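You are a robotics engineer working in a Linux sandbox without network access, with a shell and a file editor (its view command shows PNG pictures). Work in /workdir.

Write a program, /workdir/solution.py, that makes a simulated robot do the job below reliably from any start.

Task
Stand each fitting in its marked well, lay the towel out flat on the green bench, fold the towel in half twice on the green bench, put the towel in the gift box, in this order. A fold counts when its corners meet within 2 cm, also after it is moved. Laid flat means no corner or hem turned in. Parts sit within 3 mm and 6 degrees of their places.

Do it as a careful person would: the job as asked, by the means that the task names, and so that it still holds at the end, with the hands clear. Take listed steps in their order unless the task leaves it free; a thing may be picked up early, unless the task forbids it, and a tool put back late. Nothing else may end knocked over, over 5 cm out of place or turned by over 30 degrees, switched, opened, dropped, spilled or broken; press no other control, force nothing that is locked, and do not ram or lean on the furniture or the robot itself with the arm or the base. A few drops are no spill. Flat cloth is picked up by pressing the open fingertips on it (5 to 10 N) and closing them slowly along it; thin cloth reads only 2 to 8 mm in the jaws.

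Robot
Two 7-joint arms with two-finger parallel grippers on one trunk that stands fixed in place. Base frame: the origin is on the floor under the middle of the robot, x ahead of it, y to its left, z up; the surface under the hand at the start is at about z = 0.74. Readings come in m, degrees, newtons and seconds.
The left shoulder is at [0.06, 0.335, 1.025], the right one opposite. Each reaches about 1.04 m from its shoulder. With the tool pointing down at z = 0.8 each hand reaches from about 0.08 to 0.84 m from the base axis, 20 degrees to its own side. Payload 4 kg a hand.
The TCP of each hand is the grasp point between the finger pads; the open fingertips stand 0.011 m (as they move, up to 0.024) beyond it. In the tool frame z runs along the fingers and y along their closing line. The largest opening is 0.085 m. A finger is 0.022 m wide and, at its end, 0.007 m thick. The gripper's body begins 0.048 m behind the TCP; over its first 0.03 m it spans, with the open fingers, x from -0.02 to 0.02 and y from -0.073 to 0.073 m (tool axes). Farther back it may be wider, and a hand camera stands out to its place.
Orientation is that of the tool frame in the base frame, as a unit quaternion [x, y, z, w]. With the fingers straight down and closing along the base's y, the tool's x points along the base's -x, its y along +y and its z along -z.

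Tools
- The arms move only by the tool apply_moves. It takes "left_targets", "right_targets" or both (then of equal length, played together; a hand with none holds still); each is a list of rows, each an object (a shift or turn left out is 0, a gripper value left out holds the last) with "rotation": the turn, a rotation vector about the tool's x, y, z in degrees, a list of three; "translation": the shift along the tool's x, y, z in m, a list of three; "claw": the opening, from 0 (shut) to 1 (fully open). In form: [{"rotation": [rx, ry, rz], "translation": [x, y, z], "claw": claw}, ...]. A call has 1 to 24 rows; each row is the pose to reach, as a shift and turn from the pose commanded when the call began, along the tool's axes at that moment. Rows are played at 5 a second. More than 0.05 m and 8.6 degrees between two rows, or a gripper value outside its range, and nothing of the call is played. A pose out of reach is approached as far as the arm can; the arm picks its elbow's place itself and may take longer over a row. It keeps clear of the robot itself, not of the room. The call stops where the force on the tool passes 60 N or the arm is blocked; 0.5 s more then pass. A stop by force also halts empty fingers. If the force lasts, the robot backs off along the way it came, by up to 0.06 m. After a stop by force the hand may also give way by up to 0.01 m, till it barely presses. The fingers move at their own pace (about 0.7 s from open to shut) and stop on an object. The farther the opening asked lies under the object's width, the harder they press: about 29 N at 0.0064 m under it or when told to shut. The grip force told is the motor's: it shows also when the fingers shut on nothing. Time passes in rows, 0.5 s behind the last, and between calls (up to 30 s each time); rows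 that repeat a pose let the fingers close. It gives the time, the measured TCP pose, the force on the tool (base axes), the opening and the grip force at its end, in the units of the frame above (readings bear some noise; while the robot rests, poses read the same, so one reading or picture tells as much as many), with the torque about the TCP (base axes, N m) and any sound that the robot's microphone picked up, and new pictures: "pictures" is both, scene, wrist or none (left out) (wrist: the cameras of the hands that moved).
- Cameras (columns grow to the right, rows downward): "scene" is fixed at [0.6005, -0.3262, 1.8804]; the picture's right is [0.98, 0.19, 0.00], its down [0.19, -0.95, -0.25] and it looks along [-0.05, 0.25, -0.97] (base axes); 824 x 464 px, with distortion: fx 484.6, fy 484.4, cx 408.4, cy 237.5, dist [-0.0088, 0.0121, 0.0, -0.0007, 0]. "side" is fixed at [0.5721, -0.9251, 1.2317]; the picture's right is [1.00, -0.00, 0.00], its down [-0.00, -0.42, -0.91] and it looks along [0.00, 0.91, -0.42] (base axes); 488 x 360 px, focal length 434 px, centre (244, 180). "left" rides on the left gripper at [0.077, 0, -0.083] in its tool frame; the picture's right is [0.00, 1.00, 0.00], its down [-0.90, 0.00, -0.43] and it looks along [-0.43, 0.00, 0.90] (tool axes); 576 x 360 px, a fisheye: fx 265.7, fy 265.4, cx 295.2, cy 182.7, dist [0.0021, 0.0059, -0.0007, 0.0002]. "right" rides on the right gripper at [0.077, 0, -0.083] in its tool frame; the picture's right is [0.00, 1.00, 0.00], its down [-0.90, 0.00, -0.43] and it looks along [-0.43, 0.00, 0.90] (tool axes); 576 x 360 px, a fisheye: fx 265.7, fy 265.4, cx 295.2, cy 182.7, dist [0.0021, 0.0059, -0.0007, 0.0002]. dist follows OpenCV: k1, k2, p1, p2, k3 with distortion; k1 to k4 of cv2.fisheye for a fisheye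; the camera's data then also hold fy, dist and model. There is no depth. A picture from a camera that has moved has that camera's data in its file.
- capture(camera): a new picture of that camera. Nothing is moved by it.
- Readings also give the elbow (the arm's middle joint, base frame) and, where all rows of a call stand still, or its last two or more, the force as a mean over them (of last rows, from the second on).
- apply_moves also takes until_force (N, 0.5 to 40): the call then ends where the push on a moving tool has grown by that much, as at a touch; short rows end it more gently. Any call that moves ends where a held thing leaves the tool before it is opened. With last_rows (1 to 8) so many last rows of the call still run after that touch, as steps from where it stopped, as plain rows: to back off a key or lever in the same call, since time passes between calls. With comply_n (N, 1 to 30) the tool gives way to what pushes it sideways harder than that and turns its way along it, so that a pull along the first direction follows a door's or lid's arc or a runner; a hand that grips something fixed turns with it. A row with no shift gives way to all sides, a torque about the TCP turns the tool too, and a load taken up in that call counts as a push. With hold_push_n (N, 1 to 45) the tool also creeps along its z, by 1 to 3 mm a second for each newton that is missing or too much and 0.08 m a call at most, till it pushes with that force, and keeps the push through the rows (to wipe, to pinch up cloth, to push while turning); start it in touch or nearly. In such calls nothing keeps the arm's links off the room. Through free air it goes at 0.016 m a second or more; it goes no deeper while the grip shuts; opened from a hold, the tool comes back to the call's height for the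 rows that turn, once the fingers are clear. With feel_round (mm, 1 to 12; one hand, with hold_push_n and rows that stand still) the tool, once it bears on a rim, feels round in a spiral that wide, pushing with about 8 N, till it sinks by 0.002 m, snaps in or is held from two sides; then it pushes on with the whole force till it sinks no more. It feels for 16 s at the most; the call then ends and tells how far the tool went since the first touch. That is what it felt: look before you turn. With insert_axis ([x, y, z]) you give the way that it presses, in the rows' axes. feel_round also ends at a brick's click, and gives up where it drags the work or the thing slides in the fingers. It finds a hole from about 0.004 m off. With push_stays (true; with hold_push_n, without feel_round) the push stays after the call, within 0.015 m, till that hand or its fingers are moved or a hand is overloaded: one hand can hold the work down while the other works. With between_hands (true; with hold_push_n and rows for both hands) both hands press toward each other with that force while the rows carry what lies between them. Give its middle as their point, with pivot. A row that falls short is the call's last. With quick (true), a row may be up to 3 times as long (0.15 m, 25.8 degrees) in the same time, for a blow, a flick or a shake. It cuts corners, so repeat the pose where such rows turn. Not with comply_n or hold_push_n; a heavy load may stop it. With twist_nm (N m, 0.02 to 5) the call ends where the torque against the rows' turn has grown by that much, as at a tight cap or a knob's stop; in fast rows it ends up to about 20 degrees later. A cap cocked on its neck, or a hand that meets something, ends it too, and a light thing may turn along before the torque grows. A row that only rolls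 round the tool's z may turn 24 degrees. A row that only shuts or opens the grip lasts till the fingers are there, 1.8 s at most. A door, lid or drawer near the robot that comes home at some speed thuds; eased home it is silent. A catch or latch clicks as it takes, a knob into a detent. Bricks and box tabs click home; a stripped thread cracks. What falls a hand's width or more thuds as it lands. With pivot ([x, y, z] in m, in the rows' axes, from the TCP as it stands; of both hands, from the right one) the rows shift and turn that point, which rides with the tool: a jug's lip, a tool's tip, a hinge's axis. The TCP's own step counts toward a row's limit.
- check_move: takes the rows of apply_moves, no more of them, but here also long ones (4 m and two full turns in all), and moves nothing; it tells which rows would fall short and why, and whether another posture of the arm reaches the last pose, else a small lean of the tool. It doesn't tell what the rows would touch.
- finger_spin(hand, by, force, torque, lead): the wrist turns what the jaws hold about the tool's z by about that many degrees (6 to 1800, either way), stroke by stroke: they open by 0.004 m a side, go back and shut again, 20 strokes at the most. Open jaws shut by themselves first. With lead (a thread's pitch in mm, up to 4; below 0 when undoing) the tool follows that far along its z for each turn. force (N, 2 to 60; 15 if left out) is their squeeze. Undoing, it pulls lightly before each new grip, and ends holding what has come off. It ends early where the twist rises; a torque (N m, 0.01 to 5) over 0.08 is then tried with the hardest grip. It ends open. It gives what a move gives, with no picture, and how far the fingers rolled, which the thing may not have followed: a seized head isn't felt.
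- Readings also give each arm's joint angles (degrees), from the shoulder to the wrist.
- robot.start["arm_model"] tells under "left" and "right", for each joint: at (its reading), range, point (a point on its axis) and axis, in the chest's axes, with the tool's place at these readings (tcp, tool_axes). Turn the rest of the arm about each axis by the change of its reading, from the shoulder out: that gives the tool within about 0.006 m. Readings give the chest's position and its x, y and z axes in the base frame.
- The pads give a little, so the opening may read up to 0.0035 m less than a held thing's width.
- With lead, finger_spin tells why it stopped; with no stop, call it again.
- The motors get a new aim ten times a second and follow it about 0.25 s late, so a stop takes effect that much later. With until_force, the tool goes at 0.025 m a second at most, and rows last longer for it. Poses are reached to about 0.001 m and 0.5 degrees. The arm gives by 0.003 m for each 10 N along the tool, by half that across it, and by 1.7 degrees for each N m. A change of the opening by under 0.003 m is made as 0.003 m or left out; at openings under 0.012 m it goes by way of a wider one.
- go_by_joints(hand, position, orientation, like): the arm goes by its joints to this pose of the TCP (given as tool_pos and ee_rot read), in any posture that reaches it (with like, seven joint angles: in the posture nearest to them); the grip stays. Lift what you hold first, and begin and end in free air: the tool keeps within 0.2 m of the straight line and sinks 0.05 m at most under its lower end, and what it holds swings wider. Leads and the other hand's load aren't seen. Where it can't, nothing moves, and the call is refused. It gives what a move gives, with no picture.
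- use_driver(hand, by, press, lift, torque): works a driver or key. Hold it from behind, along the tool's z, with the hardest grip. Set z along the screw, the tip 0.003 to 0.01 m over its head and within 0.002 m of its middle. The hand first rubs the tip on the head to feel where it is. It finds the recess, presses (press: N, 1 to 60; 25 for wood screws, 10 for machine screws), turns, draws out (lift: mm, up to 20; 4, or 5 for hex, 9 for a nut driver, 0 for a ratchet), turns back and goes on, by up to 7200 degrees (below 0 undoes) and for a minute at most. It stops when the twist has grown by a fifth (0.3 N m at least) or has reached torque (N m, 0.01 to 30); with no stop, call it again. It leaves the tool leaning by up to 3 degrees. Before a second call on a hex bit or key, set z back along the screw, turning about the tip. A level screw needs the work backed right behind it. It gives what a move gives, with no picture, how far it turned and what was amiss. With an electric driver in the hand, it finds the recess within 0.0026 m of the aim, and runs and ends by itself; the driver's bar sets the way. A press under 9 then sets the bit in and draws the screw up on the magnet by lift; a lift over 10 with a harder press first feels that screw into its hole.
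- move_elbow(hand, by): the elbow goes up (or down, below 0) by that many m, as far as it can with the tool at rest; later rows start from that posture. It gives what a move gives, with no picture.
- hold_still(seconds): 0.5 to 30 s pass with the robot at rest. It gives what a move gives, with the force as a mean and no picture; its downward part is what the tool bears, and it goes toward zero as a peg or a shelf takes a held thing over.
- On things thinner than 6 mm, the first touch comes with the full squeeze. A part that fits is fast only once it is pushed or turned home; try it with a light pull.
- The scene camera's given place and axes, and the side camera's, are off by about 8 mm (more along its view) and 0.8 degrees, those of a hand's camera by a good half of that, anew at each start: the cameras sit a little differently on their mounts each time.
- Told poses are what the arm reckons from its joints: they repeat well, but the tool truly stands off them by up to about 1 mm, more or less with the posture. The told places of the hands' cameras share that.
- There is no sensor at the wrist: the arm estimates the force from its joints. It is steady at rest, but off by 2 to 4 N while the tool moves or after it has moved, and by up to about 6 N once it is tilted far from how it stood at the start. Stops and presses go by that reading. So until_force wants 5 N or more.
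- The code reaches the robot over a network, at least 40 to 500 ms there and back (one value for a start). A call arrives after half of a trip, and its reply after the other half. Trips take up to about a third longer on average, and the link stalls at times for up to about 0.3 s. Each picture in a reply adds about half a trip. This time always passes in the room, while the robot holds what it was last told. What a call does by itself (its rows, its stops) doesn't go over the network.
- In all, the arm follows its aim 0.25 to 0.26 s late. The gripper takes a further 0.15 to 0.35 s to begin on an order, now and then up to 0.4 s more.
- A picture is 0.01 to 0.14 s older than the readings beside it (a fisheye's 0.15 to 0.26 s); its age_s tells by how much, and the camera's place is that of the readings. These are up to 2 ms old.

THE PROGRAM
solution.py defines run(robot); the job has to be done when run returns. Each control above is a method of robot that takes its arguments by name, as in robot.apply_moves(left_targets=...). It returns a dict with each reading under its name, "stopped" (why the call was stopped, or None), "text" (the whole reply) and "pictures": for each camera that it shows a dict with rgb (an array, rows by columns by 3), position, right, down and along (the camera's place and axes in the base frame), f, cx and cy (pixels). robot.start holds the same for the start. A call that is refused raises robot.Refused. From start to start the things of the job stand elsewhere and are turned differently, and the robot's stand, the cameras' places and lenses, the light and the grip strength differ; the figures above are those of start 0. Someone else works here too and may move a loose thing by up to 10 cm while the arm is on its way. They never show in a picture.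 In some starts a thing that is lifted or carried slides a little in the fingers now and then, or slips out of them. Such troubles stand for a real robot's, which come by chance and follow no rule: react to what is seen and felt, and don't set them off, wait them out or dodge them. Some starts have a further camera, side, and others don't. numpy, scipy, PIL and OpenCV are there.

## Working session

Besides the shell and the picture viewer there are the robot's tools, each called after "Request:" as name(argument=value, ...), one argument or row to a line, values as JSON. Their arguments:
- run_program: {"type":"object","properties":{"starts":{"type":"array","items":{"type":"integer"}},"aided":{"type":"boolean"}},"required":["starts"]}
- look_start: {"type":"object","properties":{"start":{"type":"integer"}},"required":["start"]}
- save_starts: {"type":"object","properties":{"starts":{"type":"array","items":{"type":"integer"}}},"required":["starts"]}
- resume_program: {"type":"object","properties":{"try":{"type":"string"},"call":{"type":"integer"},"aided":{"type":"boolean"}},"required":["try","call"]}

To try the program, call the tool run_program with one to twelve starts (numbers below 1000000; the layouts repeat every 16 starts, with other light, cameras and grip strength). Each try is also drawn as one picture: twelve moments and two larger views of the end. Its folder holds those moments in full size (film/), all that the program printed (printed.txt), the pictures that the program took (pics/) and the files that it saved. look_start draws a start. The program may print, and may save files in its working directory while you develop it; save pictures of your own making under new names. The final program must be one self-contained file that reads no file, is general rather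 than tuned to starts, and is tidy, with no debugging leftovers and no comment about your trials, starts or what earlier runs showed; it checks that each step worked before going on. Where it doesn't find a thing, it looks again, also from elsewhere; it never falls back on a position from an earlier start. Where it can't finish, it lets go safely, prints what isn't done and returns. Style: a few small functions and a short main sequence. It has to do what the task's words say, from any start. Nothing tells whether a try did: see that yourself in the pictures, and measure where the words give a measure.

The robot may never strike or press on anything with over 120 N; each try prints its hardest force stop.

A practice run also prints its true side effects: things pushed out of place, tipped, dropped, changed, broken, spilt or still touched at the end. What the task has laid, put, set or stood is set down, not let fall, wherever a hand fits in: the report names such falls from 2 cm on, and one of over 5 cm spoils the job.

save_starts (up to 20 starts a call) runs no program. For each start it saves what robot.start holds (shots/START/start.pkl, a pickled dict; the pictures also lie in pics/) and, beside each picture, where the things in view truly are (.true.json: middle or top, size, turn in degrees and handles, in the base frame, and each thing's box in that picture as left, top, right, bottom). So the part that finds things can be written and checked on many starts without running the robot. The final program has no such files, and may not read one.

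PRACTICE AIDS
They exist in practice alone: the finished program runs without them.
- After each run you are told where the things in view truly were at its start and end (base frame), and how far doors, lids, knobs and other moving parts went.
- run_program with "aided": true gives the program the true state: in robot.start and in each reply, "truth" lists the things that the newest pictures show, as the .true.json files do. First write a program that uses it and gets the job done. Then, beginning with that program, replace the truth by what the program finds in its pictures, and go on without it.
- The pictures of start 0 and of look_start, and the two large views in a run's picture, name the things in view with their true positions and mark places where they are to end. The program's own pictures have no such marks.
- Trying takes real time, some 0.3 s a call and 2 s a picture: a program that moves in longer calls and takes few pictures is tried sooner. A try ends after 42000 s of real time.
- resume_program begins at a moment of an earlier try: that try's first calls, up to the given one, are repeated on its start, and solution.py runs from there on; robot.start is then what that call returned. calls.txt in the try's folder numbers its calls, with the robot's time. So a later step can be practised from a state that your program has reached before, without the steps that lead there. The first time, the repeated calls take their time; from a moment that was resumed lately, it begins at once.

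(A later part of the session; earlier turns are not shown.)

View /tmp/a.png

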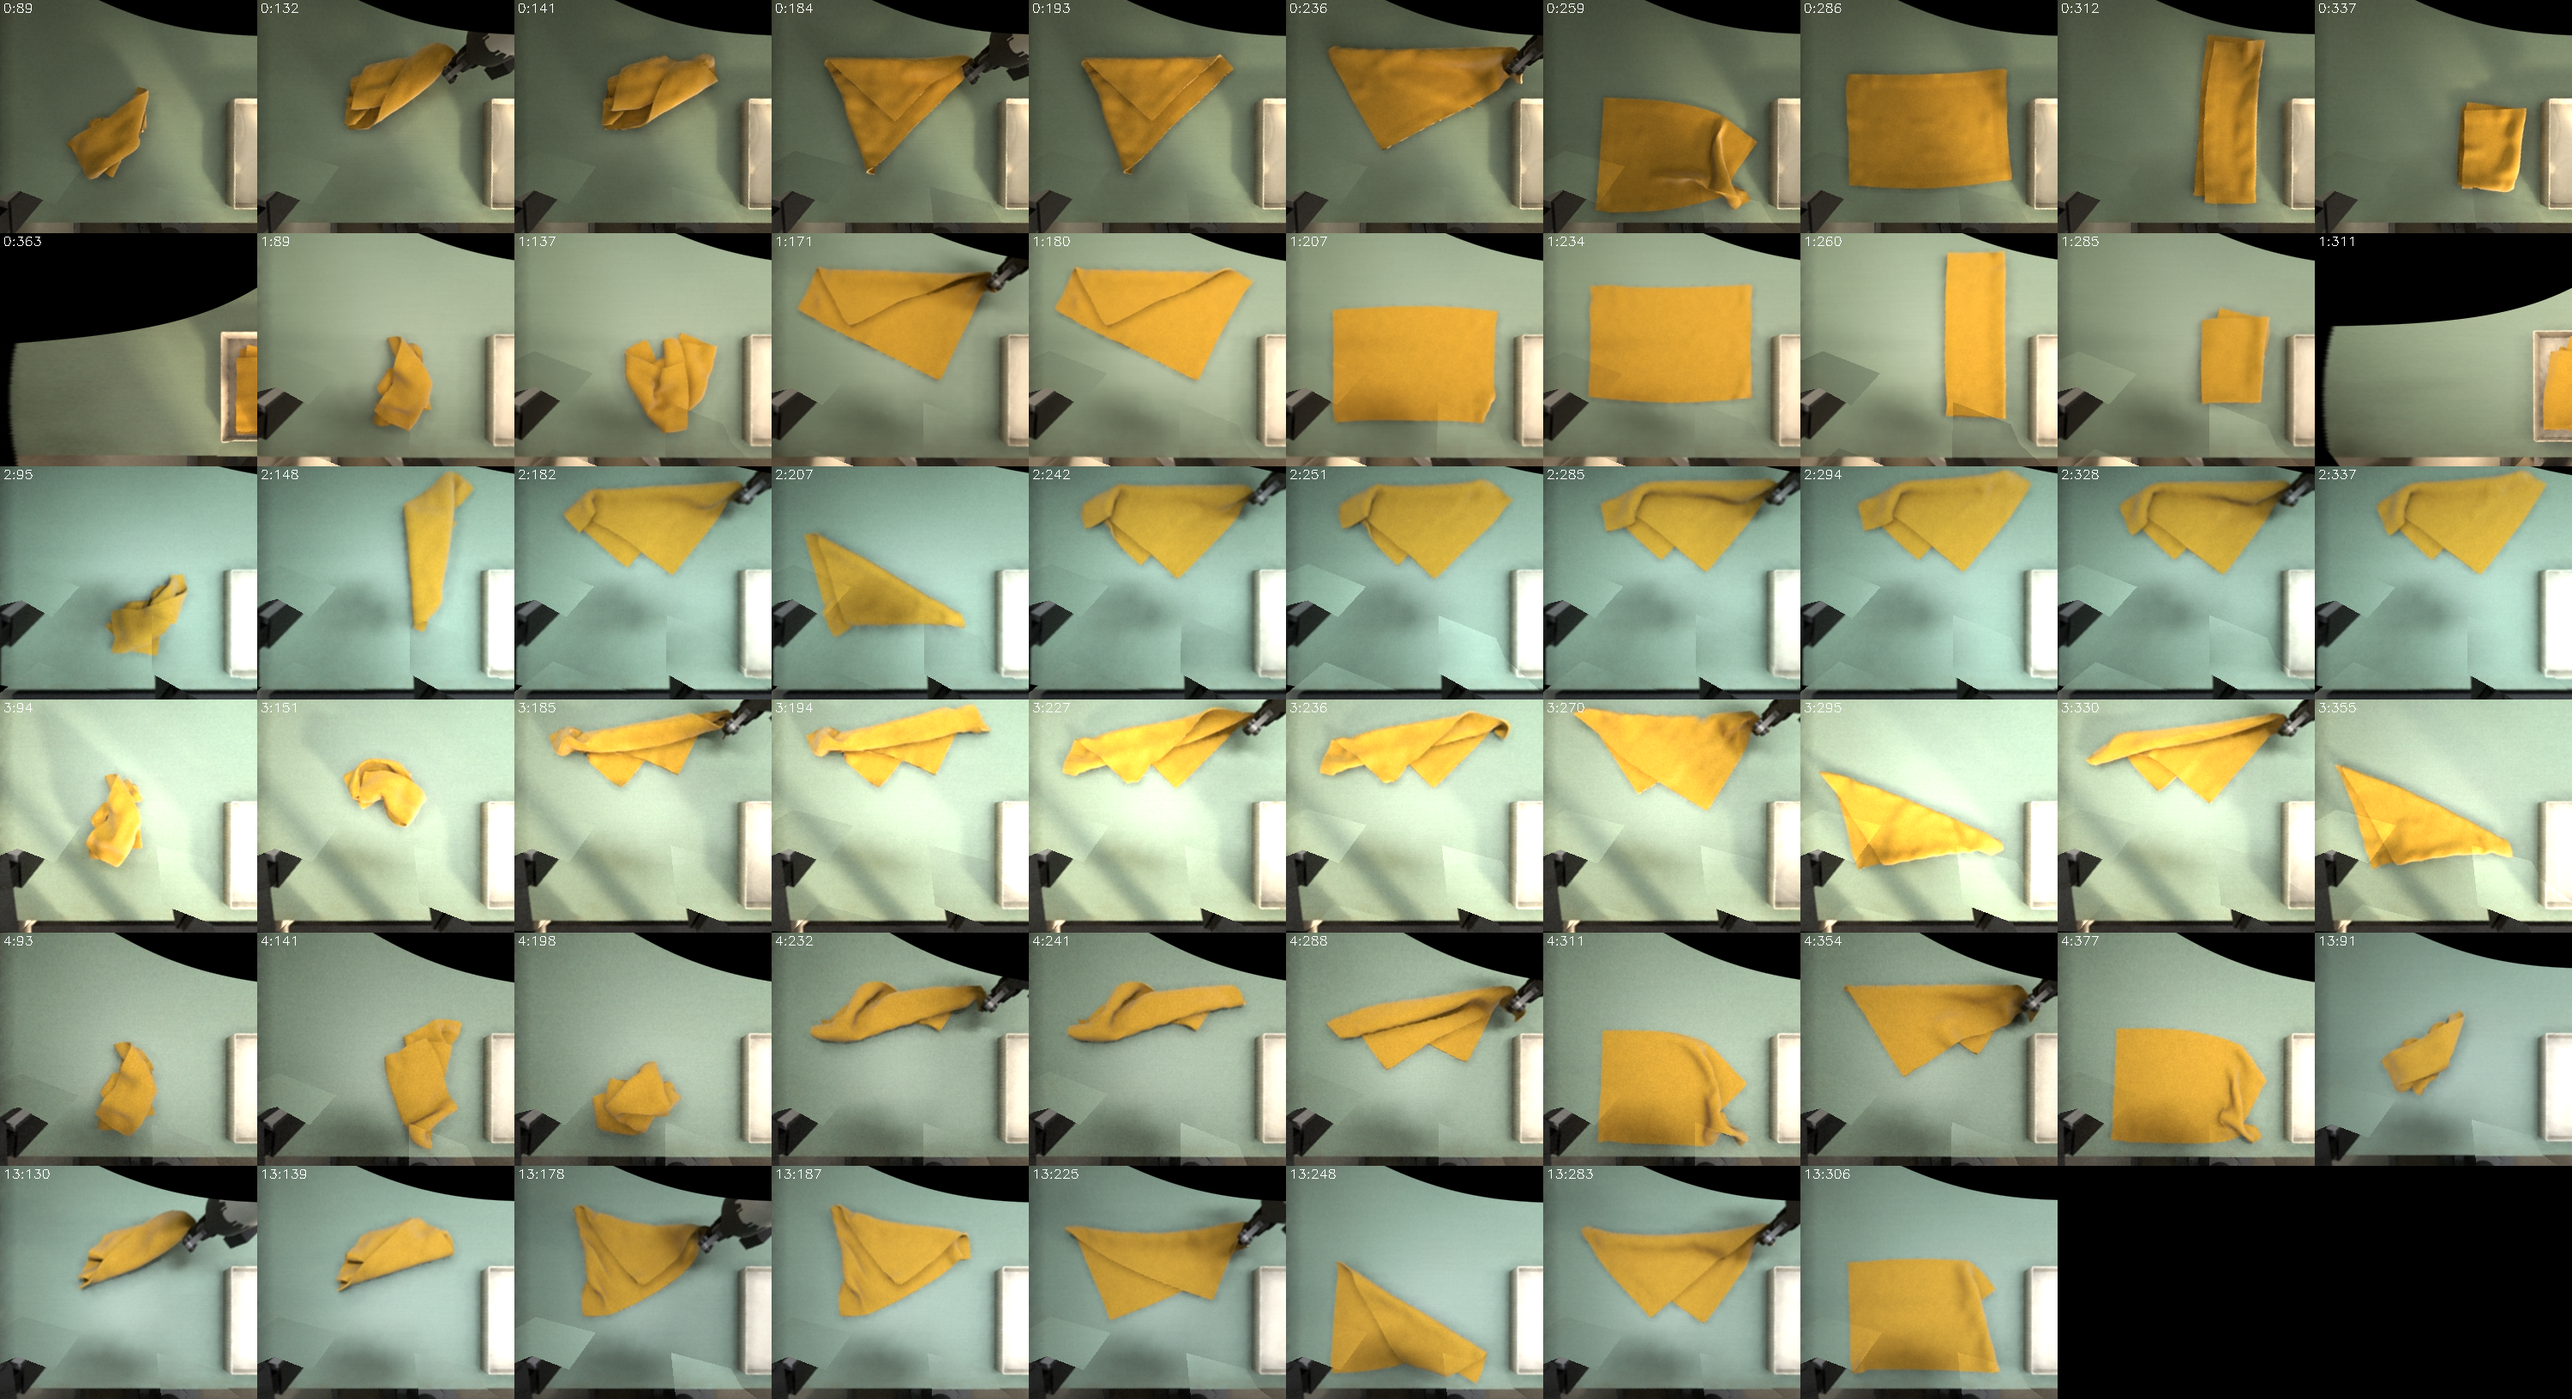

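```bash
cd /workdir/dev; wc -l *.py; cat p1_core.py p2_box.py
```

```text
   62 base0.py
  115 base1.py
   20 e1.py
   23 e2.py
   21 e3.py
   12 e4.py
   73 e5.py
   28 e6.py
    4 ed.py
   24 kin.py
   54 mock.py
   11 mont.py
   20 off.py
  402 p1_core.py
  134 p2_box.py
  170 p3_fit.py
   85 p4_see.py
  175 p5_hold.py
  166 p6_towel.py
   40 shim.py
   16 tops.py
   25 vis0.py
 1680 total
"""Pack the gift box: fittings into their wells, then the towel laid flat, folded twice and put in.

A pose is an array (x, y, z, heading, tilt, roll): the TCP, the direction of the hand's camera side,
the lean of the fingers toward that side, and their lean along the closing line (m and degrees).
"""
import collections
import contextlib
import itertools

import cv2
import numpy as np
from scipy import ndimage
from scipy.optimize import least_squares
from scipy.spatial.transform import Rotation

HANDS = ("left", "right")
OTHER = {"left": "right", "right": "left"}
OPEN = 0.085
FINGERTIP = 0.023
CAMERA = np.array([0.077, 0.0, -0.083])
BENCH_Z = 0.74
NOTHING = np.array([[9.0, 0, 0, 0]])
HAND_BALLS = np.array([(0, 0, 0, 0.025), (0, 0.04, -0.04, 0.033), (0, -0.04, -0.04, 0.033), (0, 0, -0.09, 0.045),
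                       (0, 0, -0.16, 0.048), (0, 0, -0.23, 0.05), (0.077, 0, -0.09, 0.04)])


class Failed(Exception):
    """The job can't be finished."""


class Mishap(Exception):
    """A step went wrong and has to be begun again."""


# ---------------------------------------------------------------- geometry

def norm(v):
    return np.linalg.norm(v, axis=-1)


def unit(v):
    return np.asarray(v, float) / norm(v)


def cross(a, b):
    return a[..., 0] * b[..., 1] - a[..., 1] * b[..., 0]


def along(degrees):
    return np.stack([np.cos(np.radians(degrees)), np.sin(np.radians(degrees))], -1)


def bearing(v):
    return np.degrees(np.arctan2(v[1], v[0]))


def wrap(degrees, period=360):
    return (degrees + period / 2) % period - period / 2


def raised(xy, z):
    return np.concatenate([xy, np.broadcast_to(z, xy.shape[:-1])[..., None]], -1)


def axes_of(pose):
    turn = Rotation.from_euler("ZYX", [pose[3], -pose[4], pose[5]], degrees=True)
    return turn.as_matrix() * [1, -1, -1]


def pose_at(xy, z, heading=0.0, tilt=0.0, roll=0.0, point=(0, 0, FINGERTIP)):
    """The pose that brings a point of the tool, by default the fingertips, to a place."""
    pose = np.array([xy[0], xy[1], z, heading, tilt, roll], float)
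    pose[:3] -= axes_of(pose) @ point
    return pose


def shifted(pose, xy=(0, 0), z=0.0):
    return pose + np.array([xy[0], xy[1], z, 0, 0, 0])


def fill_in(tracks, step, turn=8.0):
    """Even steps through the poses of one or two hands (hand, pose, 6), without the first pose."""
    parts = []
    for a, b in zip(tracks.swapaxes(0, 1), tracks.swapaxes(0, 1)[1:]):
        count = max(norm((b - a)[:, :3]).max() / step, np.abs(b - a)[:, 3:].sum(1).max() / turn, 1)
        parts.extend(np.linspace(a, b, int(np.ceil(count)) + 1)[1:])
    return np.array(parts).swapaxes(0, 1)


# ---------------------------------------------------------------- arms

class Arm:
    """Kinematics of one arm, to foresee its joint limits and its distance from walls and the other arm."""

    def __init__(self, start, hand):
        model, chest = start["arm_model"][hand], np.array(start["chest position"])
        self.side = 1 if hand == "left" else -1
        self.at, self.limits = np.radians(model["at"]), np.radians(model["range"])
        self.points, self.axes = np.array(model["point"]) + chest, np.array(model["axis"])
        self.tcp, self.tool = np.array(model["tcp"]) + chest, np.array(model["tool_axes"]).T
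        self.walls, self.other = np.array([9.0, 9.0]), None

    def azimuth(self, xy):
        return bearing(np.asarray(xy)[:2] - self.points[1, :2])

    def forward(self, q):
        turn, shift, points, axes = np.eye(3), np.zeros(3), [], []
        own_turns = Rotation.from_rotvec(self.axes * (q - self.at)[:, None]).as_matrix()
        for point, axis, own in zip(self.points, self.axes, own_turns):
            points.append(turn @ point + shift)
            axes.append(turn @ axis)
            turn, shift = turn @ own, shift + turn @ (point - own @ point)
        return turn @ self.tcp + shift, turn @ self.tool, np.array(points), np.array(axes)

    def solve(self, q, pose, elbow=None):
        """Joints for a pose by the least motion from q, or with the elbow's swivel given."""
        goal = axes_of(pose)
        for _ in range(30):
            tcp, tool, points, axes = self.forward(q)
            miss = np.r_[pose[:3] - tcp, Rotation.from_matrix(goal @ tool.T).as_rotvec()]
            jacobian = np.vstack([np.cross(axes, tcp - points).T, axes.T])
            if elbow is not None:
                miss = np.r_[miss, 0.2 * (elbow - q[2])]
                jacobian = np.vstack([jacobian, 0.2 * np.eye(7)[2]])
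            if norm(miss) < 0.002:
                return q
            step = jacobian.T @ np.linalg.solve(jacobian @ jacobian.T + 1e-4 * np.eye(len(miss)), miss)
            q = q + step * min(1, 0.4 / np.abs(step).max())
        return None

    def posture(self, pose):
        """Joints for a pose with the elbow up and a little inward."""
        azimuth = self.azimuth(pose)
        seed = np.radians([-self.side * azimuth, 30, 0, 90, 0, 60, self.side * (azimuth - pose[3])])
        return self.solve(seed, pose, elbow=0.1 + 0.1 * self.side)

    def balls(self, q):
        """Balls (x, y, z, radius) that cover the arm; the first seven are its links."""
        tcp, tool, points, _ = self.forward(q)
        links = np.vstack([np.linspace(*points[[1, 3]], 5)[2:], np.linspace(*points[[3, 5]], 5)[1:]])
        return np.vstack([np.c_[links, np.full(7, 0.06)], np.c_[tcp + HAND_BALLS[:, :3] @ tool.T, HAND_BALLS[:, 3]]])

    def clearance(self, q, other):
        own = self.balls(q)
        apart = norm(own[:, None, :3] - other[:, :3]) - own[:, 3:] - other[:, 3]
        return min(apart.min(), (self.walls - own[:, :2] - own[:, 3:]).min(), own[:7, 2].min() - BENCH_Z - 0.11)

    def slack(self, q, other=None):
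        """The room left to joint limits and obstacles, in m (a degree counts as 4 mm)."""
        if q is None:
            return -1.0
        joints = min((q - self.limits[:, 0]).min(), (self.limits[:, 1] - q).min(), (q[3] - 0.25) / 2)
        return min(np.degrees(joints) * 0.004, self.clearance(q, self.other if other is None else other))

    def rehearse(self, poses, q=None):
        """The least slack on the way through some poses, and the joints at the end."""
        q = self.posture(poses[0]) if q is None else q
        least = self.slack(q)
        for pose in fill_in(np.array([[poses[0], *poses]]), 0.06, 15)[0]:
            if q is None or least < -0.05:
                return min(least, -0.05), None
            q = self.solve(q, pose)
            least = min(least, self.slack(q))
        return least, q

    def first_fit(self, ways, enough=0.02):
        """The first of some lists of poses that leaves enough slack, else the one that leaves most."""
        tried = []
        for way in ways:
            tried.append((self.rehearse(way)[0], way))
            if tried[-1][0] >= enough:
                break
        return max(tried, key=lambda entry: entry[0])


class Rig:
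    """The robot, moved by poses in the base frame."""

    def __init__(self, robot):
        self.robot = robot
        self.arms = {hand: Arm(robot.start, hand) for hand in HANDS}
        self.heading = {"left": -180.0, "right": 180.0}
        self.camera_fix = {hand: np.zeros(6) for hand in HANDS}
        self.note(robot.start)

    def note(self, reply):
        self.reply = reply
        for hand, arm in self.arms.items():
            self.arms[OTHER[hand]].other = arm.balls(self.joints(hand))

    def pose(self, hand):
        turn = Rotation.from_quat(self.reply[hand + "_ee_rot"]).as_matrix() * [1, -1, -1]
        heading, tilt, roll = Rotation.from_matrix(turn).as_euler("ZYX", degrees=True)
        self.heading[hand] += wrap(heading - self.heading[hand])
        return np.r_[self.reply[hand + "_tool_pos"], self.heading[hand], -tilt, roll]

    def tip(self, hand):
        pose = self.pose(hand)
        return pose[:3] + axes_of(pose)[:, 2] * FINGERTIP

    def width(self, hand):
        return self.reply[hand + "_width"]

    def joints(self, hand):
        return np.radians(self.reply[hand + "_joint angles"])

    def tracks(self, ways, step):
        return fill_in(np.array([np.vstack([self.pose(hand), ways[hand]]) for hand in ways]), step)

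    def rehearse(self, ways, measure=Arm.slack):
        """The least slack, or clearance, at the start and on the way of some hands that move together."""
        joints, least = {hand: self.joints(hand) for hand in HANDS}, []
        for poses in [(), *self.tracks(ways, 0.04).swapaxes(0, 1)]:
            joints.update({hand: self.arms[hand].solve(joints[hand], pose) for hand, pose in zip(ways, poses)})
            if any(q is None for q in joints.values()):
                return least[0], -1.0
            least.append(min(measure(self.arms[hand], joints[hand], self.arms[OTHER[hand]].balls(joints[OTHER[hand]]))
                             for hand in ways))
        return least[0], min(least)

    def move(self, ways, grip=None, step=0.04, rest=0, ease=False, **options):
        """Takes each hand through its poses, with one opening or one per row; tells why it stopped."""
        first, least = self.rehearse(ways, Arm.clearance)
        if least < min(first - 0.003, -0.005):
            raise Mishap("a move would leave an arm no room")
        origins = {hand: self.pose(hand) for hand in ways}
        tracks = self.tracks(ways, step)
        if ease:
            padded = np.concatenate([np.array([*origins.values()])[:, None]] * 5 + [tracks] + [tracks[:, -1:]] * 5, 1)
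            tracks = np.lib.stride_tricks.sliding_window_view(padded, 6, axis=1).mean(-1)
        tracks = np.concatenate([tracks] + [tracks[:, -1:]] * rest, 1)
        for first in range(0, tracks.shape[1], 24):
            targets = {}
            for hand, track in zip(ways, tracks):
                origin = track[first - 1] if first else origins[hand]
                rows = [self.row(origin, pose) for pose in track[first:first + 24]]
                if grip is not None:
                    openings = np.atleast_1d(grip)
                    for index, row in enumerate(rows, first):
                        row["claw"] = float(openings[min(index, len(openings) - 1)] / OPEN)
                targets[hand + "_targets"] = rows
                self.heading[hand] = track[first + len(rows) // 2, 3]
            self.note(self.robot.apply_moves(**targets, **options))
            if self.reply["stopped"]:
                break
        return self.reply["stopped"]

    @staticmethod
    def row(origin, pose):
        back = axes_of(origin).T
        return {"translation": (back @ (pose - origin)[:3]).tolist(),
                "rotation": Rotation.from_matrix(back @ axes_of(pose)).as_rotvec(degrees=True).tolist()}

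    def stay(self, hands, grip=None, rows=1, **options):
        return self.move({hand: self.pose(hand) for hand in hands}, grip, rest=rows - 1, **options)

    def lift(self, hands, by, grip=None, step=0.03):
        return self.move({hand: shifted(self.pose(hand), z=by) for hand in hands}, grip, step)

    def travel(self, hand, goal, then=(), grip=None):
        """Takes an empty hand to a pose, arriving in a posture that suits the poses that follow."""
        arm, here = self.arms[hand], self.pose(hand)
        needed = min(0.01, arm.slack(self.joints(hand)) - 0.003)
        aside = shifted((here + goal) / 2, (0, 0.12 * arm.side))
        for route in ([goal], [aside, goal], [shifted(aside, (-0.12, 0), 0.05), goal]):
            slack, q = arm.rehearse([here, *route], self.joints(hand))
            if slack > needed:
                if self.move({hand: route}, grip):
                    raise Mishap("a hand was stopped on its way")
                if abs(q[2]) > 0.6 or arm.rehearse([goal, *then], q)[0] < 0.015:
                    self.set_posture(hand, goal)
                return
        if grip is not None and abs(grip - self.width(hand)) > 0.004:
            self.stay([hand], grip)
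        for pose in [here, *fill_in(np.array([[here, goal]]), 0.25, 70)[0]]:
            self.set_posture(hand, pose)
        if norm(self.pose(hand)[:3] - goal[:3]) > 0.004:
            self.move({hand: goal})

    def set_posture(self, hand, pose):
        """Goes to a pose by the joints, into the arm's usual posture, if there is room for that."""
        arm, now = self.arms[hand], self.joints(hand)
        q = arm.posture(pose)
        if arm.slack(q) < 0 or np.abs(q - now).max() < 0.15:
            return
        if min(arm.clearance(between, arm.other) for between in np.linspace(now, q, 12)[1:]) > 0.005:
            with contextlib.suppress(self.robot.Refused):
                self.note(self.robot.go_by_joints(
                    hand=hand, position=pose[:3].tolist(), like=np.degrees(q).tolist(),
                    orientation=Rotation.from_matrix(axes_of(pose)).as_quat().tolist()))
                self.heading[hand] = pose[3]

    def raise_elbows(self, hands):
        for hand in hands:
            if abs(self.joints(hand)[2]) > 0.2:
                self.note(self.robot.move_elbow(hand=hand, by=0.15))

    def park(self, hand):
        goal = pose_at((0.34, 0.36), 1.08) if hand == "left" else pose_at((0.42, -0.36), 1.05, 0, 10)
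        if norm(self.pose(hand) - goal) > 2 or norm(self.pose(hand)[:3] - goal[:3]) > 0.02:
            self.travel(hand, goal, grip=OPEN)

    def look(self, hand):
        """A picture from a hand's camera, once the hand has come to rest."""
        self.stay([hand], pictures="wrist")
        return View(hand, self.reply["pictures"][hand], self.pose(hand), self.camera_fix[hand])

    def look_at(self, hand, xy, distance, turn=0.0, tilts=(25, 15, 35, 5, 45, -5, 55, -15)):
        """Brings a hand's camera to face a place on the bench and takes a picture."""
        arm = self.arms[hand]
        focus = CAMERA + distance * np.array([-0.37, 0, 0.93])
        ways = ([pose_at(xy, BENCH_Z, arm.azimuth(xy) + turn + extra, tilt, point=focus)]
                for extra in (0, -35, 35) for tilt in tilts)
        self.travel(hand, arm.first_fit(ways)[1][0], grip=OPEN)
        return self.look(hand)


# ---------------------------------------------------------------- pictures

class View:
    """A picture from a hand's fisheye camera, with a correction of the camera's told place."""

    def __init__(self, hand, picture, pose, fix):
        self.hand, self.picture, self.pose, self.rgb = hand, picture, pose, picture["rgb"]
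        told = np.array([picture["right"], picture["down"], picture["along"]]).T
        self.position = picture["position"] + told @ fix[:3]
        self.axes = told @ Rotation.from_rotvec(fix[3:]).as_matrix()
        self.focal = np.array([picture["f"], picture["fy"]])
        self.centre = np.array([picture["cx"], picture["cy"]])
        self.angles = np.linspace(0, 2, 400)
        self.radii = self.angles * np.polyval([*picture["dist"][::-1], 1], self.angles ** 2)

    def corrected(self, fix):
        return View(self.hand, self.picture, self.pose, fix)

    def pixels(self, xy, z):
        seen = (raised(xy, z) - self.position) @ self.axes
        off = norm(seen[..., :2]) + 1e-9
        radius = np.interp(np.arctan2(off, seen[..., 2]), self.angles, self.radii)
        return seen[..., :2] * (radius / off)[..., None] * self.focal + self.centre

    def ground(self, pixels, z):
        flat = (pixels - self.centre) / self.focal
        off = norm(flat)[..., None] + 1e-9
        angle = np.interp(off, self.radii, self.angles)
        rays = np.concatenate([flat / off * np.sin(angle), np.cos(angle)], -1) @ self.axes.T
        return self.position[:2] + rays[..., :2] * (z - self.position[2]) / rays[..., 2:]

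    def colours(self, xy, z):
        where = self.pixels(xy, z).astype(np.float32)
        return cv2.remap(self.rgb.astype(np.float32), where[..., 0], where[..., 1], cv2.INTER_LINEAR)

    def tints(self, xy, z):
        """Greenness, warmth and brightness at some places, as log ratios to those of the bench."""
        picture = tints_of(self.rgb[::4, ::4]).reshape(3, -1)
        plain = picture[:, (picture[2] > 3.5) & (picture[1] < 0.6)]
        greenest = plain[0] > np.percentile(plain[0], 92) - 0.04
        return tints_of(self.colours(xy, z)) - np.median(plain[:, greenest], axis=1)[:, None, None]

    def sees(self, xy, z):
        """Which places are in the picture and not behind the open fingers."""
        off = self.pixels(xy, z) - self.centre
        size = np.array(self.rgb.shape[1::-1])
        inside = (np.abs(off + self.centre - size / 2) < size / 2 - 3).all(-1) & (norm(off / self.focal) < 1.02)
        tool = axes_of(self.pose)
        eye = (self.position - self.pose[:3]) @ tool
        rays = (raised(xy, z) - self.position) @ tool
        front = eye + rays * ((eye[0] - 0.013) / np.maximum(-rays[..., :1], 1e-6))
        side, depth = np.abs(front[..., 1]), front[..., 2]
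        hidden = (depth < 0.017) & (side > 0.027) & (side < 0.07 - np.minimum(depth, 0)) | (depth < -0.042)
        return inside & ~hidden


class Grid:
    """A raster of places seen from above: rows run along x, columns along y."""

    def __init__(self, low, high, cell):
        self.low, self.cell = np.array(low, float), cell
        self.xy = np.stack(np.meshgrid(*[np.arange(a, b, cell) for a, b in zip(low, high)], indexing="ij"), -1)

    def place(self, index):
        return self.low + np.asarray(index) * self.cell


def largest(mask):
    labels, count = ndimage.label(mask)
    return labels == 1 + np.argmax(np.bincount(labels.ravel())[1:]) if count else mask


def tints_of(rgb):
    red, green, blue = np.moveaxis(np.log(cv2.GaussianBlur(rgb.astype(np.float32), (0, 0), 0.8) + 8), -1, 0)
    return np.array([green - 0.7 * red - 0.3 * blue, red - blue, green])


def edge_ring(view, centre, radius, z, signal, inward, outward):
    """Pixels where a signal falls most steeply on rays that cross a circle."""
    rays, steps = along(np.arange(0, 360, 7.5)), np.arange(radius - inward, radius + outward, 0.0002)
    places = centre + rays[:, None] * steps[None, :, None]
    slope = ndimage.gaussian_filter1d(signal(view.colours(places, z)), 3.5, axis=1, order=1)
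    steepest = slope.argmin(1)
    found = places[np.arange(len(rays)), steepest][(steepest > 2) & (steepest < len(steps) - 3)]
    return view.pixels(found, z)


# ---------------------------------------------------------------- bench and box

WELL_X = np.array([-0.093, -0.033, 0.027, 0.085])
WELL_Y = -0.094
WELL_RADII = np.array([0.0198, 0.0228, 0.0183, 0.0183])
WELL_KINDS = ("plug", "strainer", "hook", "hook")
FLOOR_Z, INSERT_Z, RIM_Z = BENCH_Z + 0.004, BENCH_Z + 0.014, BENCH_Z + 0.035
BOX_HALF = np.array([0.125, 0.131])
COMPARTMENT = np.array([0.0, 0.0375])
MOUNT_PLAY = np.repeat([0.005, 0.008], 3)


def on_box(box, xy):
    """Places given in the frame of a box (x, y, yaw), in the base frame."""
    return box[:2] + np.asarray(xy) @ along(np.array([box[2], box[2] + 90]))


def in_box(box, xy, margin=0.0):
    own = (xy - box[:2]) @ along(np.array([box[2], box[2] + 90])).T
    return (np.abs(own) < BOX_HALF + margin).all(-1)


def wells_of(box):
    return on_box(box, np.c_[WELL_X, np.full(4, WELL_Y)])


def find_bench(views):
    """The low and high corner of the green top."""
    grid = Grid((0.05, -0.7), (1.15, 0.8), 0.004)
    seen = np.array([view.sees(grid.xy, BENCH_Z) for view in views])
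    green = np.array([view.tints(grid.xy, BENCH_Z)[0] > -0.05 for view in views])
    top = largest(ndimage.binary_opening((green & seen).sum(0) > seen.sum(0) * 0.5, iterations=2))
    if top.sum() * grid.cell ** 2 < 0.2:
        raise Failed("the green bench isn't in sight")
    spans = []
    for other in (1, 0):
        across = seen.any(0) & (top.sum(1 - other, keepdims=True) * grid.cell > 0.2)
        spans.append(np.flatnonzero(top.sum(other) > 0.4 * across.sum(other) + 5)[[0, -1]])
    return grid.place(np.transpose(spans))


def box_pattern(cell):
    """How the box looks from above: a light floor beside a dark insert with wells and labels."""
    x, y = np.moveaxis(Grid((-0.118, -0.124), (0.119, 0.125), cell).xy, -1, 0)
    pattern = (y > -0.059).astype(np.float32)
    for well_x, radius in zip(WELL_X, WELL_RADII):
        pattern[np.hypot(x - well_x, y - WELL_Y) < radius - 0.001] = 0.8
        pattern[(np.abs(x - well_x - radius - 0.007) < 0.004) & (np.abs(y - WELL_Y) < 0.02)] = 0.4
    return pattern - cv2.GaussianBlur(pattern, (0, 0), 8)


def find_box(view, near, within=0.13):
    """The box (x, y, yaw) near a guess of it, or None."""
    own = Grid(-BOX_HALF - within, BOX_HALF + within, 0.002)
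    pattern, best = box_pattern(own.cell), (0.45, None)
    for yaw in near[2] + np.arange(-18, 19, 3):
        frame = np.r_[near[:2], yaw]
        places = on_box(frame, own.xy)
        light = np.log(view.colours(places, INSERT_Z)[..., 0] + 10)
        seen = view.sees(places, INSERT_Z).astype(np.float32)
        level = cv2.GaussianBlur(light * seen, (0, 0), 8) / (cv2.GaussianBlur(seen, (0, 0), 8) + 1e-3)
        detail = (light - level) * seen
        energy = cv2.matchTemplate(detail ** 2, np.ones_like(pattern), cv2.TM_CCORR)
        match = cv2.matchTemplate(detail, pattern, cv2.TM_CCORR) / np.sqrt((energy + 30) * (pattern ** 2).sum())
        if match.max() > best[0]:
            corner = own.place(np.unravel_index(match.argmax(), match.shape))
            best = match.max(), np.r_[on_box(frame, corner + (0.118, 0.124)), yaw]
    return best[1]


def well_rim(view, centre, index):
    """Pixels round the light floor that shows in a well."""
    pixels = edge_ring(view, centre, WELL_RADII[index], FLOOR_Z + 0.005, lambda rgb: rgb[..., 0], 0.008, 0.005)
    return pixels[view.sees(view.ground(pixels, INSERT_Z), INSERT_Z)]


def rim_misfit(view, pixels, centre, index):
    return np.maximum(*[norm(view.ground(pixels, z) - centre) for z in (FLOOR_Z, INSERT_Z)]) - WELL_RADII[index]


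def calibrate(rig, box):
    """Corrects both hand cameras by looking at the wells from several sides; gives the box."""
    sightings = []
    for hand, turns in (("left", (45, -45)), ("right", (-80, 0, 80))):
        for turn in turns:
            view = rig.look_at(hand, wells_of(box).mean(0), 0.22, turn)
            seen = find_box(view, box, 0.03)
            if seen is not None:
                sightings.append((view, [well_rim(view, c, i) for i, c in enumerate(wells_of(seen))]))
        if hand == "left":
            rig.park(hand)

    if len(sightings) < 5:
        return None

    def errors(fixes, box, sways):
        views = [view.corrected(fixes[HANDS.index(view.hand)]) for view, _ in sightings]
        return np.concatenate([rim_misfit(view, rims[index], centre + sway, index)
                               for view, (_, rims), sway in zip(views, sightings, sways)
                               for index, centre in enumerate(wells_of(box))])

    def parts(guess):
        return guess[:12].reshape(2, 6), guess[12:15], guess[15:].reshape(5, 2)

    def misfit(guess):
        fixes, _, sways = parts(guess)
        return np.r_[0.5 * np.tanh(errors(*parts(guess)) / 0.0006), (fixes / MOUNT_PLAY).ravel(), sways.ravel() / 0.0007]

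    fixes, box, sways = parts(least_squares(misfit, np.r_[np.zeros(12), box, np.zeros(10)], x_scale="jac").x)
    if np.percentile(np.abs(errors(fixes, box, sways)), 75) > 0.001:
        return None
    rig.camera_fix = dict(zip(HANDS, fixes))
    return box


def survey(rig):
    """Finds the bench and the box and calibrates the cameras."""
    rig.move({"left": pose_at((0.5, 0.22), 1.05, 0, 25), "right": pose_at((0.5, -0.18), 1.05, 0, 25)}, OPEN)
    views = [rig.look(hand) for hand in HANDS]
    bench = find_bench(views)
    for arm in rig.arms.values():
        arm.walls = bench[1]
    for share in ((0.25, 0.25), (0.3, 0.45), (0.6, 0.3), (0.25, 0.25)):
        spot = bench[0] + share * (bench[1] - bench[0])
        views.append(rig.look_at("right", spot, 0.4))
        box = find_box(views[-1], np.r_[spot, 0], 0.2)
        if box is not None:
            rig.park("right")
            box = calibrate(rig, box)
        if box is not None:
            return find_bench([v.corrected(rig.camera_fix[v.hand]) for v in views]), box
    raise Failed("the gift box isn't found")
```

```bash
cd /workdir/dev; cat p3_fit.py p4_see.py
```

```text
# ---------------------------------------------------------------- fittings

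FOOT_RADIUS = {"plug": 0.019, "strainer": 0.022, "hook": 0.0175}
FOOT_HEIGHT = {"plug": 0.012, "strainer": 0.010, "hook": 0.005}
GRIP_HEIGHT = {"plug": 0.028, "strainer": 0.029, "hook": 0.032}
PAD = (0, 0, 0.017)
CARRY = 0.046


def find_fittings(view, bench, box):
    """The kind and rough place of each fitting that stands loose on the bench."""
    grid, z = Grid(bench[0] + 0.012, bench[1] - 0.012, 0.0015), BENCH_Z + 0.012
    greenness, warmth, light = view.tints(grid.xy, z)
    unseen = ndimage.binary_dilation(~view.sees(grid.xy, z), iterations=2)
    blocked = in_box(box, grid.xy, 0.003) | ndimage.binary_dilation(warmth > 0.6, iterations=4)
    blocked |= in_box(box, view.position[:2] + (grid.xy - view.position[:2])
                      * (view.position[2] - RIM_Z) / (view.position[2] - z), 0.003)
    teal = (greenness > 0.12) & (warmth < -0.2)
    odd = ((greenness < -0.06) | teal | (light < -1.0)) & ~blocked
    odd = ndimage.binary_fill_holes(ndimage.binary_closing(odd, iterations=2))
    labels, count = ndimage.label(ndimage.binary_opening(odd, iterations=4))
    found = []
    for blob in (labels == label for label in range(1, count + 1)):
        if 0.0004 < blob.sum() * grid.cell ** 2 < 0.004 and not unseen[blob].any():
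            darkest, dark, brightest = np.percentile(light[blob], [10, 30, 95])
            if teal[blob].mean() > 0.08:
                found.append(("hook", (grid.xy[blob].mean(0) + grid.xy[blob & teal].mean(0)) / 2))
            elif darkest < -0.15 and brightest > darkest + 0.3:
                found.append(("plug" if dark < -0.62 else "strainer", grid.xy[blob].mean(0)))
    return found


def centre_of(view, kind, guess):
    """The exact middle of a fitting's round foot in a picture from above, or None."""
    z, radius = BENCH_Z + FOOT_HEIGHT[kind], FOOT_RADIUS[kind]

    def unlike_bench(rgb):
        shade = np.log(rgb + 8) - np.log(rgb[:, -8:].mean(1, keepdims=True) + 8)
        return np.tanh(2 * np.abs(shade.mean(-1)) + 6 * norm(shade - shade.mean(-1, keepdims=True)))

    for span in (0.009, 0.005, 0.003):
        edge = view.ground(edge_ring(view, guess, radius, z, unlike_bench, span, span + 0.002), z)
        if len(edge) < 20:
            return None
        fit = least_squares(lambda c: norm(edge - c[:2]) - c[2], np.r_[guess, radius], loss="cauchy", f_scale=0.0005)
        guess = fit.x[:2]
    return guess if abs(fit.x[2] - radius) < 0.0015 and np.median(np.abs(fit.fun)) < 0.0007 else None


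def holding(kind, xy, foot_z, heading, tilt):
    """The pose in which the pads hold a fitting by its peg."""
    return pose_at(xy, foot_z + GRIP_HEIGHT[kind], heading, tilt, point=PAD)


def plan_carry(rig, kind, place, well):
    """A hand and its poses: looking at the fitting, gripping, lifted, before the well, over it, in it."""
    def ways(arm):
        for swing in (0, -30, 30, -60, 60, -90, 90, -120, 120, -150, 150):
            for tilt in (25, 35, 15, 45):
                first, second = arm.azimuth(place), arm.azimuth(well) + swing
                yield [pose_at(place, BENCH_Z + 0.18, first, tilt, point=CAMERA),
                       holding(kind, place, BENCH_Z, first, tilt),
                       holding(kind, place, BENCH_Z + CARRY, first, tilt),
                       holding(kind, well - 0.05 * along(second), BENCH_Z + CARRY, second, tilt),
                       holding(kind, well, BENCH_Z + CARRY, second, tilt),
                       holding(kind, well, FLOOR_Z, second, tilt)]

    plans = []
    for hand in ("right", "left"):
        rig.park(OTHER[hand])
        plans.append((*rig.arms[hand].first_fit(ways(rig.arms[hand])), hand))
        if plans[-1][0] >= 0.02:
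            break
    slack, poses, hand = max(plans, key=lambda plan: plan[0])
    if slack < 0:
        raise Failed(f"the {kind} is out of reach")
    return hand, poses


def pick_fitting(rig, bench, box, kind, place, well):
    """Grips and lifts a fitting, following it if it was moved; gives the hand and its poses, or None."""
    for _ in range(4):
        hand, poses = plan_carry(rig, kind, place, well)
        rig.park(OTHER[hand])
        rig.travel(hand, poses[0], poses[1:], OPEN)
        view = rig.look(hand)
        near = [xy for name, xy in find_fittings(view, bench, box) if norm(xy - place) < (0.15 if name == kind else 0.015)]
        if not near:
            return None
        place = min(near, key=lambda xy: norm(xy - place))
        if norm(place - view.position[:2]) < 0.02:
            break
    centre = centre_of(view, kind, place)
    if centre is None:
        return None
    poses[1:3] = [holding(kind, centre, BENCH_Z + up, *poses[1][3:5]) for up in (0, CARRY)]
    rig.move({hand: [shifted(poses[1], z=0.03)]}, 0.042, rest=1)
    if not rig.move({hand: poses[1]}, step=0.005, until_force=8):
        rig.move({hand: poses[1]})
        rig.stay([hand], [0.03, 0.02, 0.0], rows=3)
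        poses[1] = rig.pose(hand)
        if 0.007 < rig.width(hand) < 0.026 and not rig.move({hand: poses[2]}, step=0.015):
            return hand, poses
    let_go(rig, hand)
    return None


def let_go(rig, hand):
    rig.stay([hand], min(max(rig.width(hand) + 0.009, 0.02), OPEN))
    rig.lift([hand], 0.06)


def well_centre(view, box, index):
    """The middle of a well in a picture from above, or None."""
    centre = wells_of(box)[index]
    for _ in range(2):
        rim = well_rim(view, centre, index)
        if len(rim) < 20:
            return None
        fit = least_squares(lambda c: rim_misfit(view, rim, c, index), centre, loss="cauchy", f_scale=0.0004)
        centre = fit.x
    return centre if np.median(np.abs(fit.fun)) < 0.0006 else None


def seat_fitting(rig, hand, seated):
    """Lowers a held fitting into its well; tells whether it went all the way down."""
    rig.move({hand: shifted(seated, z=0.013)}, step=0.015)
    rig.move({hand: shifted(seated, z=0.012)})
    rig.move({hand: shifted(seated, z=-0.002)}, step=0.002, until_force=6)
    return rig.pose(hand)[2] < seated[2] + 0.004 and rig.width(hand) > 0.007


def stand_fitting(rig, bench, box, index, place):
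    """Takes the fitting at a place to a well; tells whether it went in."""
    kind, well = WELL_KINDS[index], wells_of(box)[index]
    picked = pick_fitting(rig, bench, box, kind, place, well)
    if picked is None:
        return False
    hand, (_, gripped, lifted, before, over, seated) = picked
    if not rig.move({hand: before}, step=0.03):
        centre = well_centre(rig.look(hand), box, index)
        print("well", None if centre is None else (centre - well) * 1000)
        if centre is not None and not rig.move({hand: shifted(over, centre - well)}, step=0.02):
            if seat_fitting(rig, hand, shifted(seated, centre - well)):
                let_go(rig, hand)
                return True
    if rig.width(hand) > 0.007:
        here = rig.pose(hand)
        rig.move({hand: [shifted(here, z=lifted[2] - here[2]), lifted, shifted(gripped, z=0.012)]}, step=0.025)
        rig.move({hand: shifted(gripped, z=-0.002)}, step=0.002, until_force=6)
    let_go(rig, hand)
    return False


def stand_fittings(rig, bench, box):
    lookouts = itertools.cycle([("right", (0.68, 0.3)), ("left", (0.6, 0.6)), ("right", (0.4, 0.15)), ("left", (0.3, 0.7))])
    known = []
    for index, kind in enumerate(WELL_KINDS):
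        for _ in range(16):
            which = [i for i, (name, _) in enumerate(known) if name == kind]
            if not which:
                hand, share = next(lookouts)
                rig.park(OTHER[hand])
                known = find_fittings(rig.look_at(hand, bench[0] + share * (bench[1] - bench[0]), 0.36), bench, box)
            elif stand_fitting(rig, bench, box, index, known.pop(which[0])[1]):
                break
        else:
            raise Failed(f"the {kind} isn't in its well")


# ---------------------------------------------------------------- seeing the towel

CLOTH_Z = BENCH_Z + 0.004
Corner = collections.namedtuple("Corner", "point edges angle clean")


class Outline:
    """The towel's outline, seen from above in one or more pictures."""

    def __init__(self, views, bench):
        self.grid = Grid(bench[0] - 0.02, bench[1], 0.0015)
        cloth, bare, self.seen = np.zeros((3, *self.grid.xy.shape[:2]), bool)
        for view in views:
            greenness, warmth, light = view.tints(self.grid.xy, CLOTH_Z)
            sees = view.sees(self.grid.xy, CLOTH_Z)
            cloth |= sees & (warmth > 0.7)
            bare |= sees & (warmth < 0.3) & (greenness > -0.08) & (light > -0.9)
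            self.seen |= sees
        self.mask = ndimage.binary_fill_holes(largest(ndimage.binary_opening(cloth & ~bare, iterations=2)))
        self.area = self.mask.sum() * self.grid.cell ** 2
        self.depth = ndimage.distance_transform_edt(self.mask) * self.grid.cell
        self.bare = ndimage.binary_dilation(bare, iterations=5)
        self.line = self.trace() if self.area > 0.002 else np.zeros((0, 2))

    def trace(self):
        """Points round the outline, 2 mm apart and anticlockwise."""
        ring = max(cv2.findContours(self.mask.astype(np.uint8), cv2.RETR_EXTERNAL, cv2.CHAIN_APPROX_NONE)[0], key=len)
        ring = ndimage.gaussian_filter1d(self.grid.place(ring[:, 0, ::-1]), 1.5, axis=0, mode="wrap")
        way = np.r_[0, np.cumsum(norm(np.diff(ring, axis=0)))]
        return np.stack([np.interp(np.arange(0, way[-1], 0.002), way, side) for side in ring.T], -1)

    def at(self, raster, xy):
        return ndimage.map_coordinates(raster, (np.atleast_2d(xy) - self.grid.low).T / self.grid.cell, order=0)

    def corners(self):
        """The outline's tips; a clean one is square and has straight edges."""
        ahead, behind = (np.roll(self.line, shift, 0) - self.line for shift in (-14, 14))
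        angles = np.degrees(np.arctan2(cross(ahead, behind), (ahead * behind).sum(1))) % 360
        found = []
        for index in np.flatnonzero((angles < 135) & (angles == ndimage.minimum_filter1d(angles, 25, mode="wrap"))):
            sides = [self.line[(index + way * np.arange(4, 26)) % len(self.line)] for way in (1, -1)]
            edges = np.array([unit(side[11:].mean(0) - side[:11].mean(0)) for side in sides])
            angle = wrap(bearing(edges[1]) - bearing(edges[0]))
            wavy = max(np.std(cross(side, edge)) for side, edge in zip(sides, edges))
            point, clean = self.line[index], abs(angle - 90) < 17 and wavy < 0.0015
            if clean:
                middles = [side.mean(0) for side in sides]
                point = middles[0] + edges[0] * cross(middles[1] - middles[0], edges[1]) / cross(*edges)
                clean = norm(point - self.line[index]) < 0.008
            if self.at(self.bare, self.line[index])[0]:
                found.append(Corner(point if clean else self.line[index], edges, angle, clean))
        return found

    def rectangle(self):
        """The middle, the unit axes (short side, long side) and the size of the rectangle that fits best."""
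        turn = cv2.minAreaRect((self.line * 1000).astype(np.float32))[2]
        axes = along(np.array([turn, turn + 90]))
        axes = axes[np.argsort(np.ptp(self.line @ axes.T, axis=0))]
        own = self.line @ axes.T
        share = np.abs(own - (own.min(0) + own.max(0)) / 2) / np.ptp(own, axis=0)
        sides = np.array([[np.median(own[(share.argmax(1) == k) & (sign * (own[:, k] - own[:, k].mean()) > 0), k])
                           for k in (0, 1)] for sign in (-1, 1)])
        return sides.mean(0) @ axes, axes, sides[1] - sides[0]


def hanging_tips(view, under):
    """Rays (origin, point) to the low tips of the towel that hangs over a place."""
    grid = Grid((-0.2, BENCH_Z + 0.05), (0.2, 1.3), 0.0015)
    xy, z = under + grid.xy[..., :1] * along(bearing(under - view.position[:2]) + 90), grid.xy[..., 1]
    cloth = largest(ndimage.binary_opening(view.sees(xy, z) & (view.tints(xy, z)[1] > 0.42)))
    if cloth.any(0).sum() < 25:
        return []
    hem = np.where(cloth.any(1), cloth.argmax(1), len(z[0]))
    lows, count = ndimage.label((hem <= ndimage.minimum_filter1d(hem, 31) + 1) & (hem < hem.min() + 40))
    columns = [int(np.flatnonzero(lows == label).mean()) for label in range(1, count + 1)]
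    return [(view.position, np.r_[xy[column, 0], z[0, hem[column]]]) for column in columns]


def meeting(rays):
    """The place nearest to some rays (origin, point), and by how much it misses them."""
    across = [np.eye(3) - np.outer(unit(point - origin), unit(point - origin)) for origin, point in rays]
    place = np.linalg.solve(sum(across), sum(plane @ origin for plane, (origin, _) in zip(across, rays)))
    return place, max(norm(plane @ (place - origin)) for plane, (origin, _) in zip(across, rays))
```

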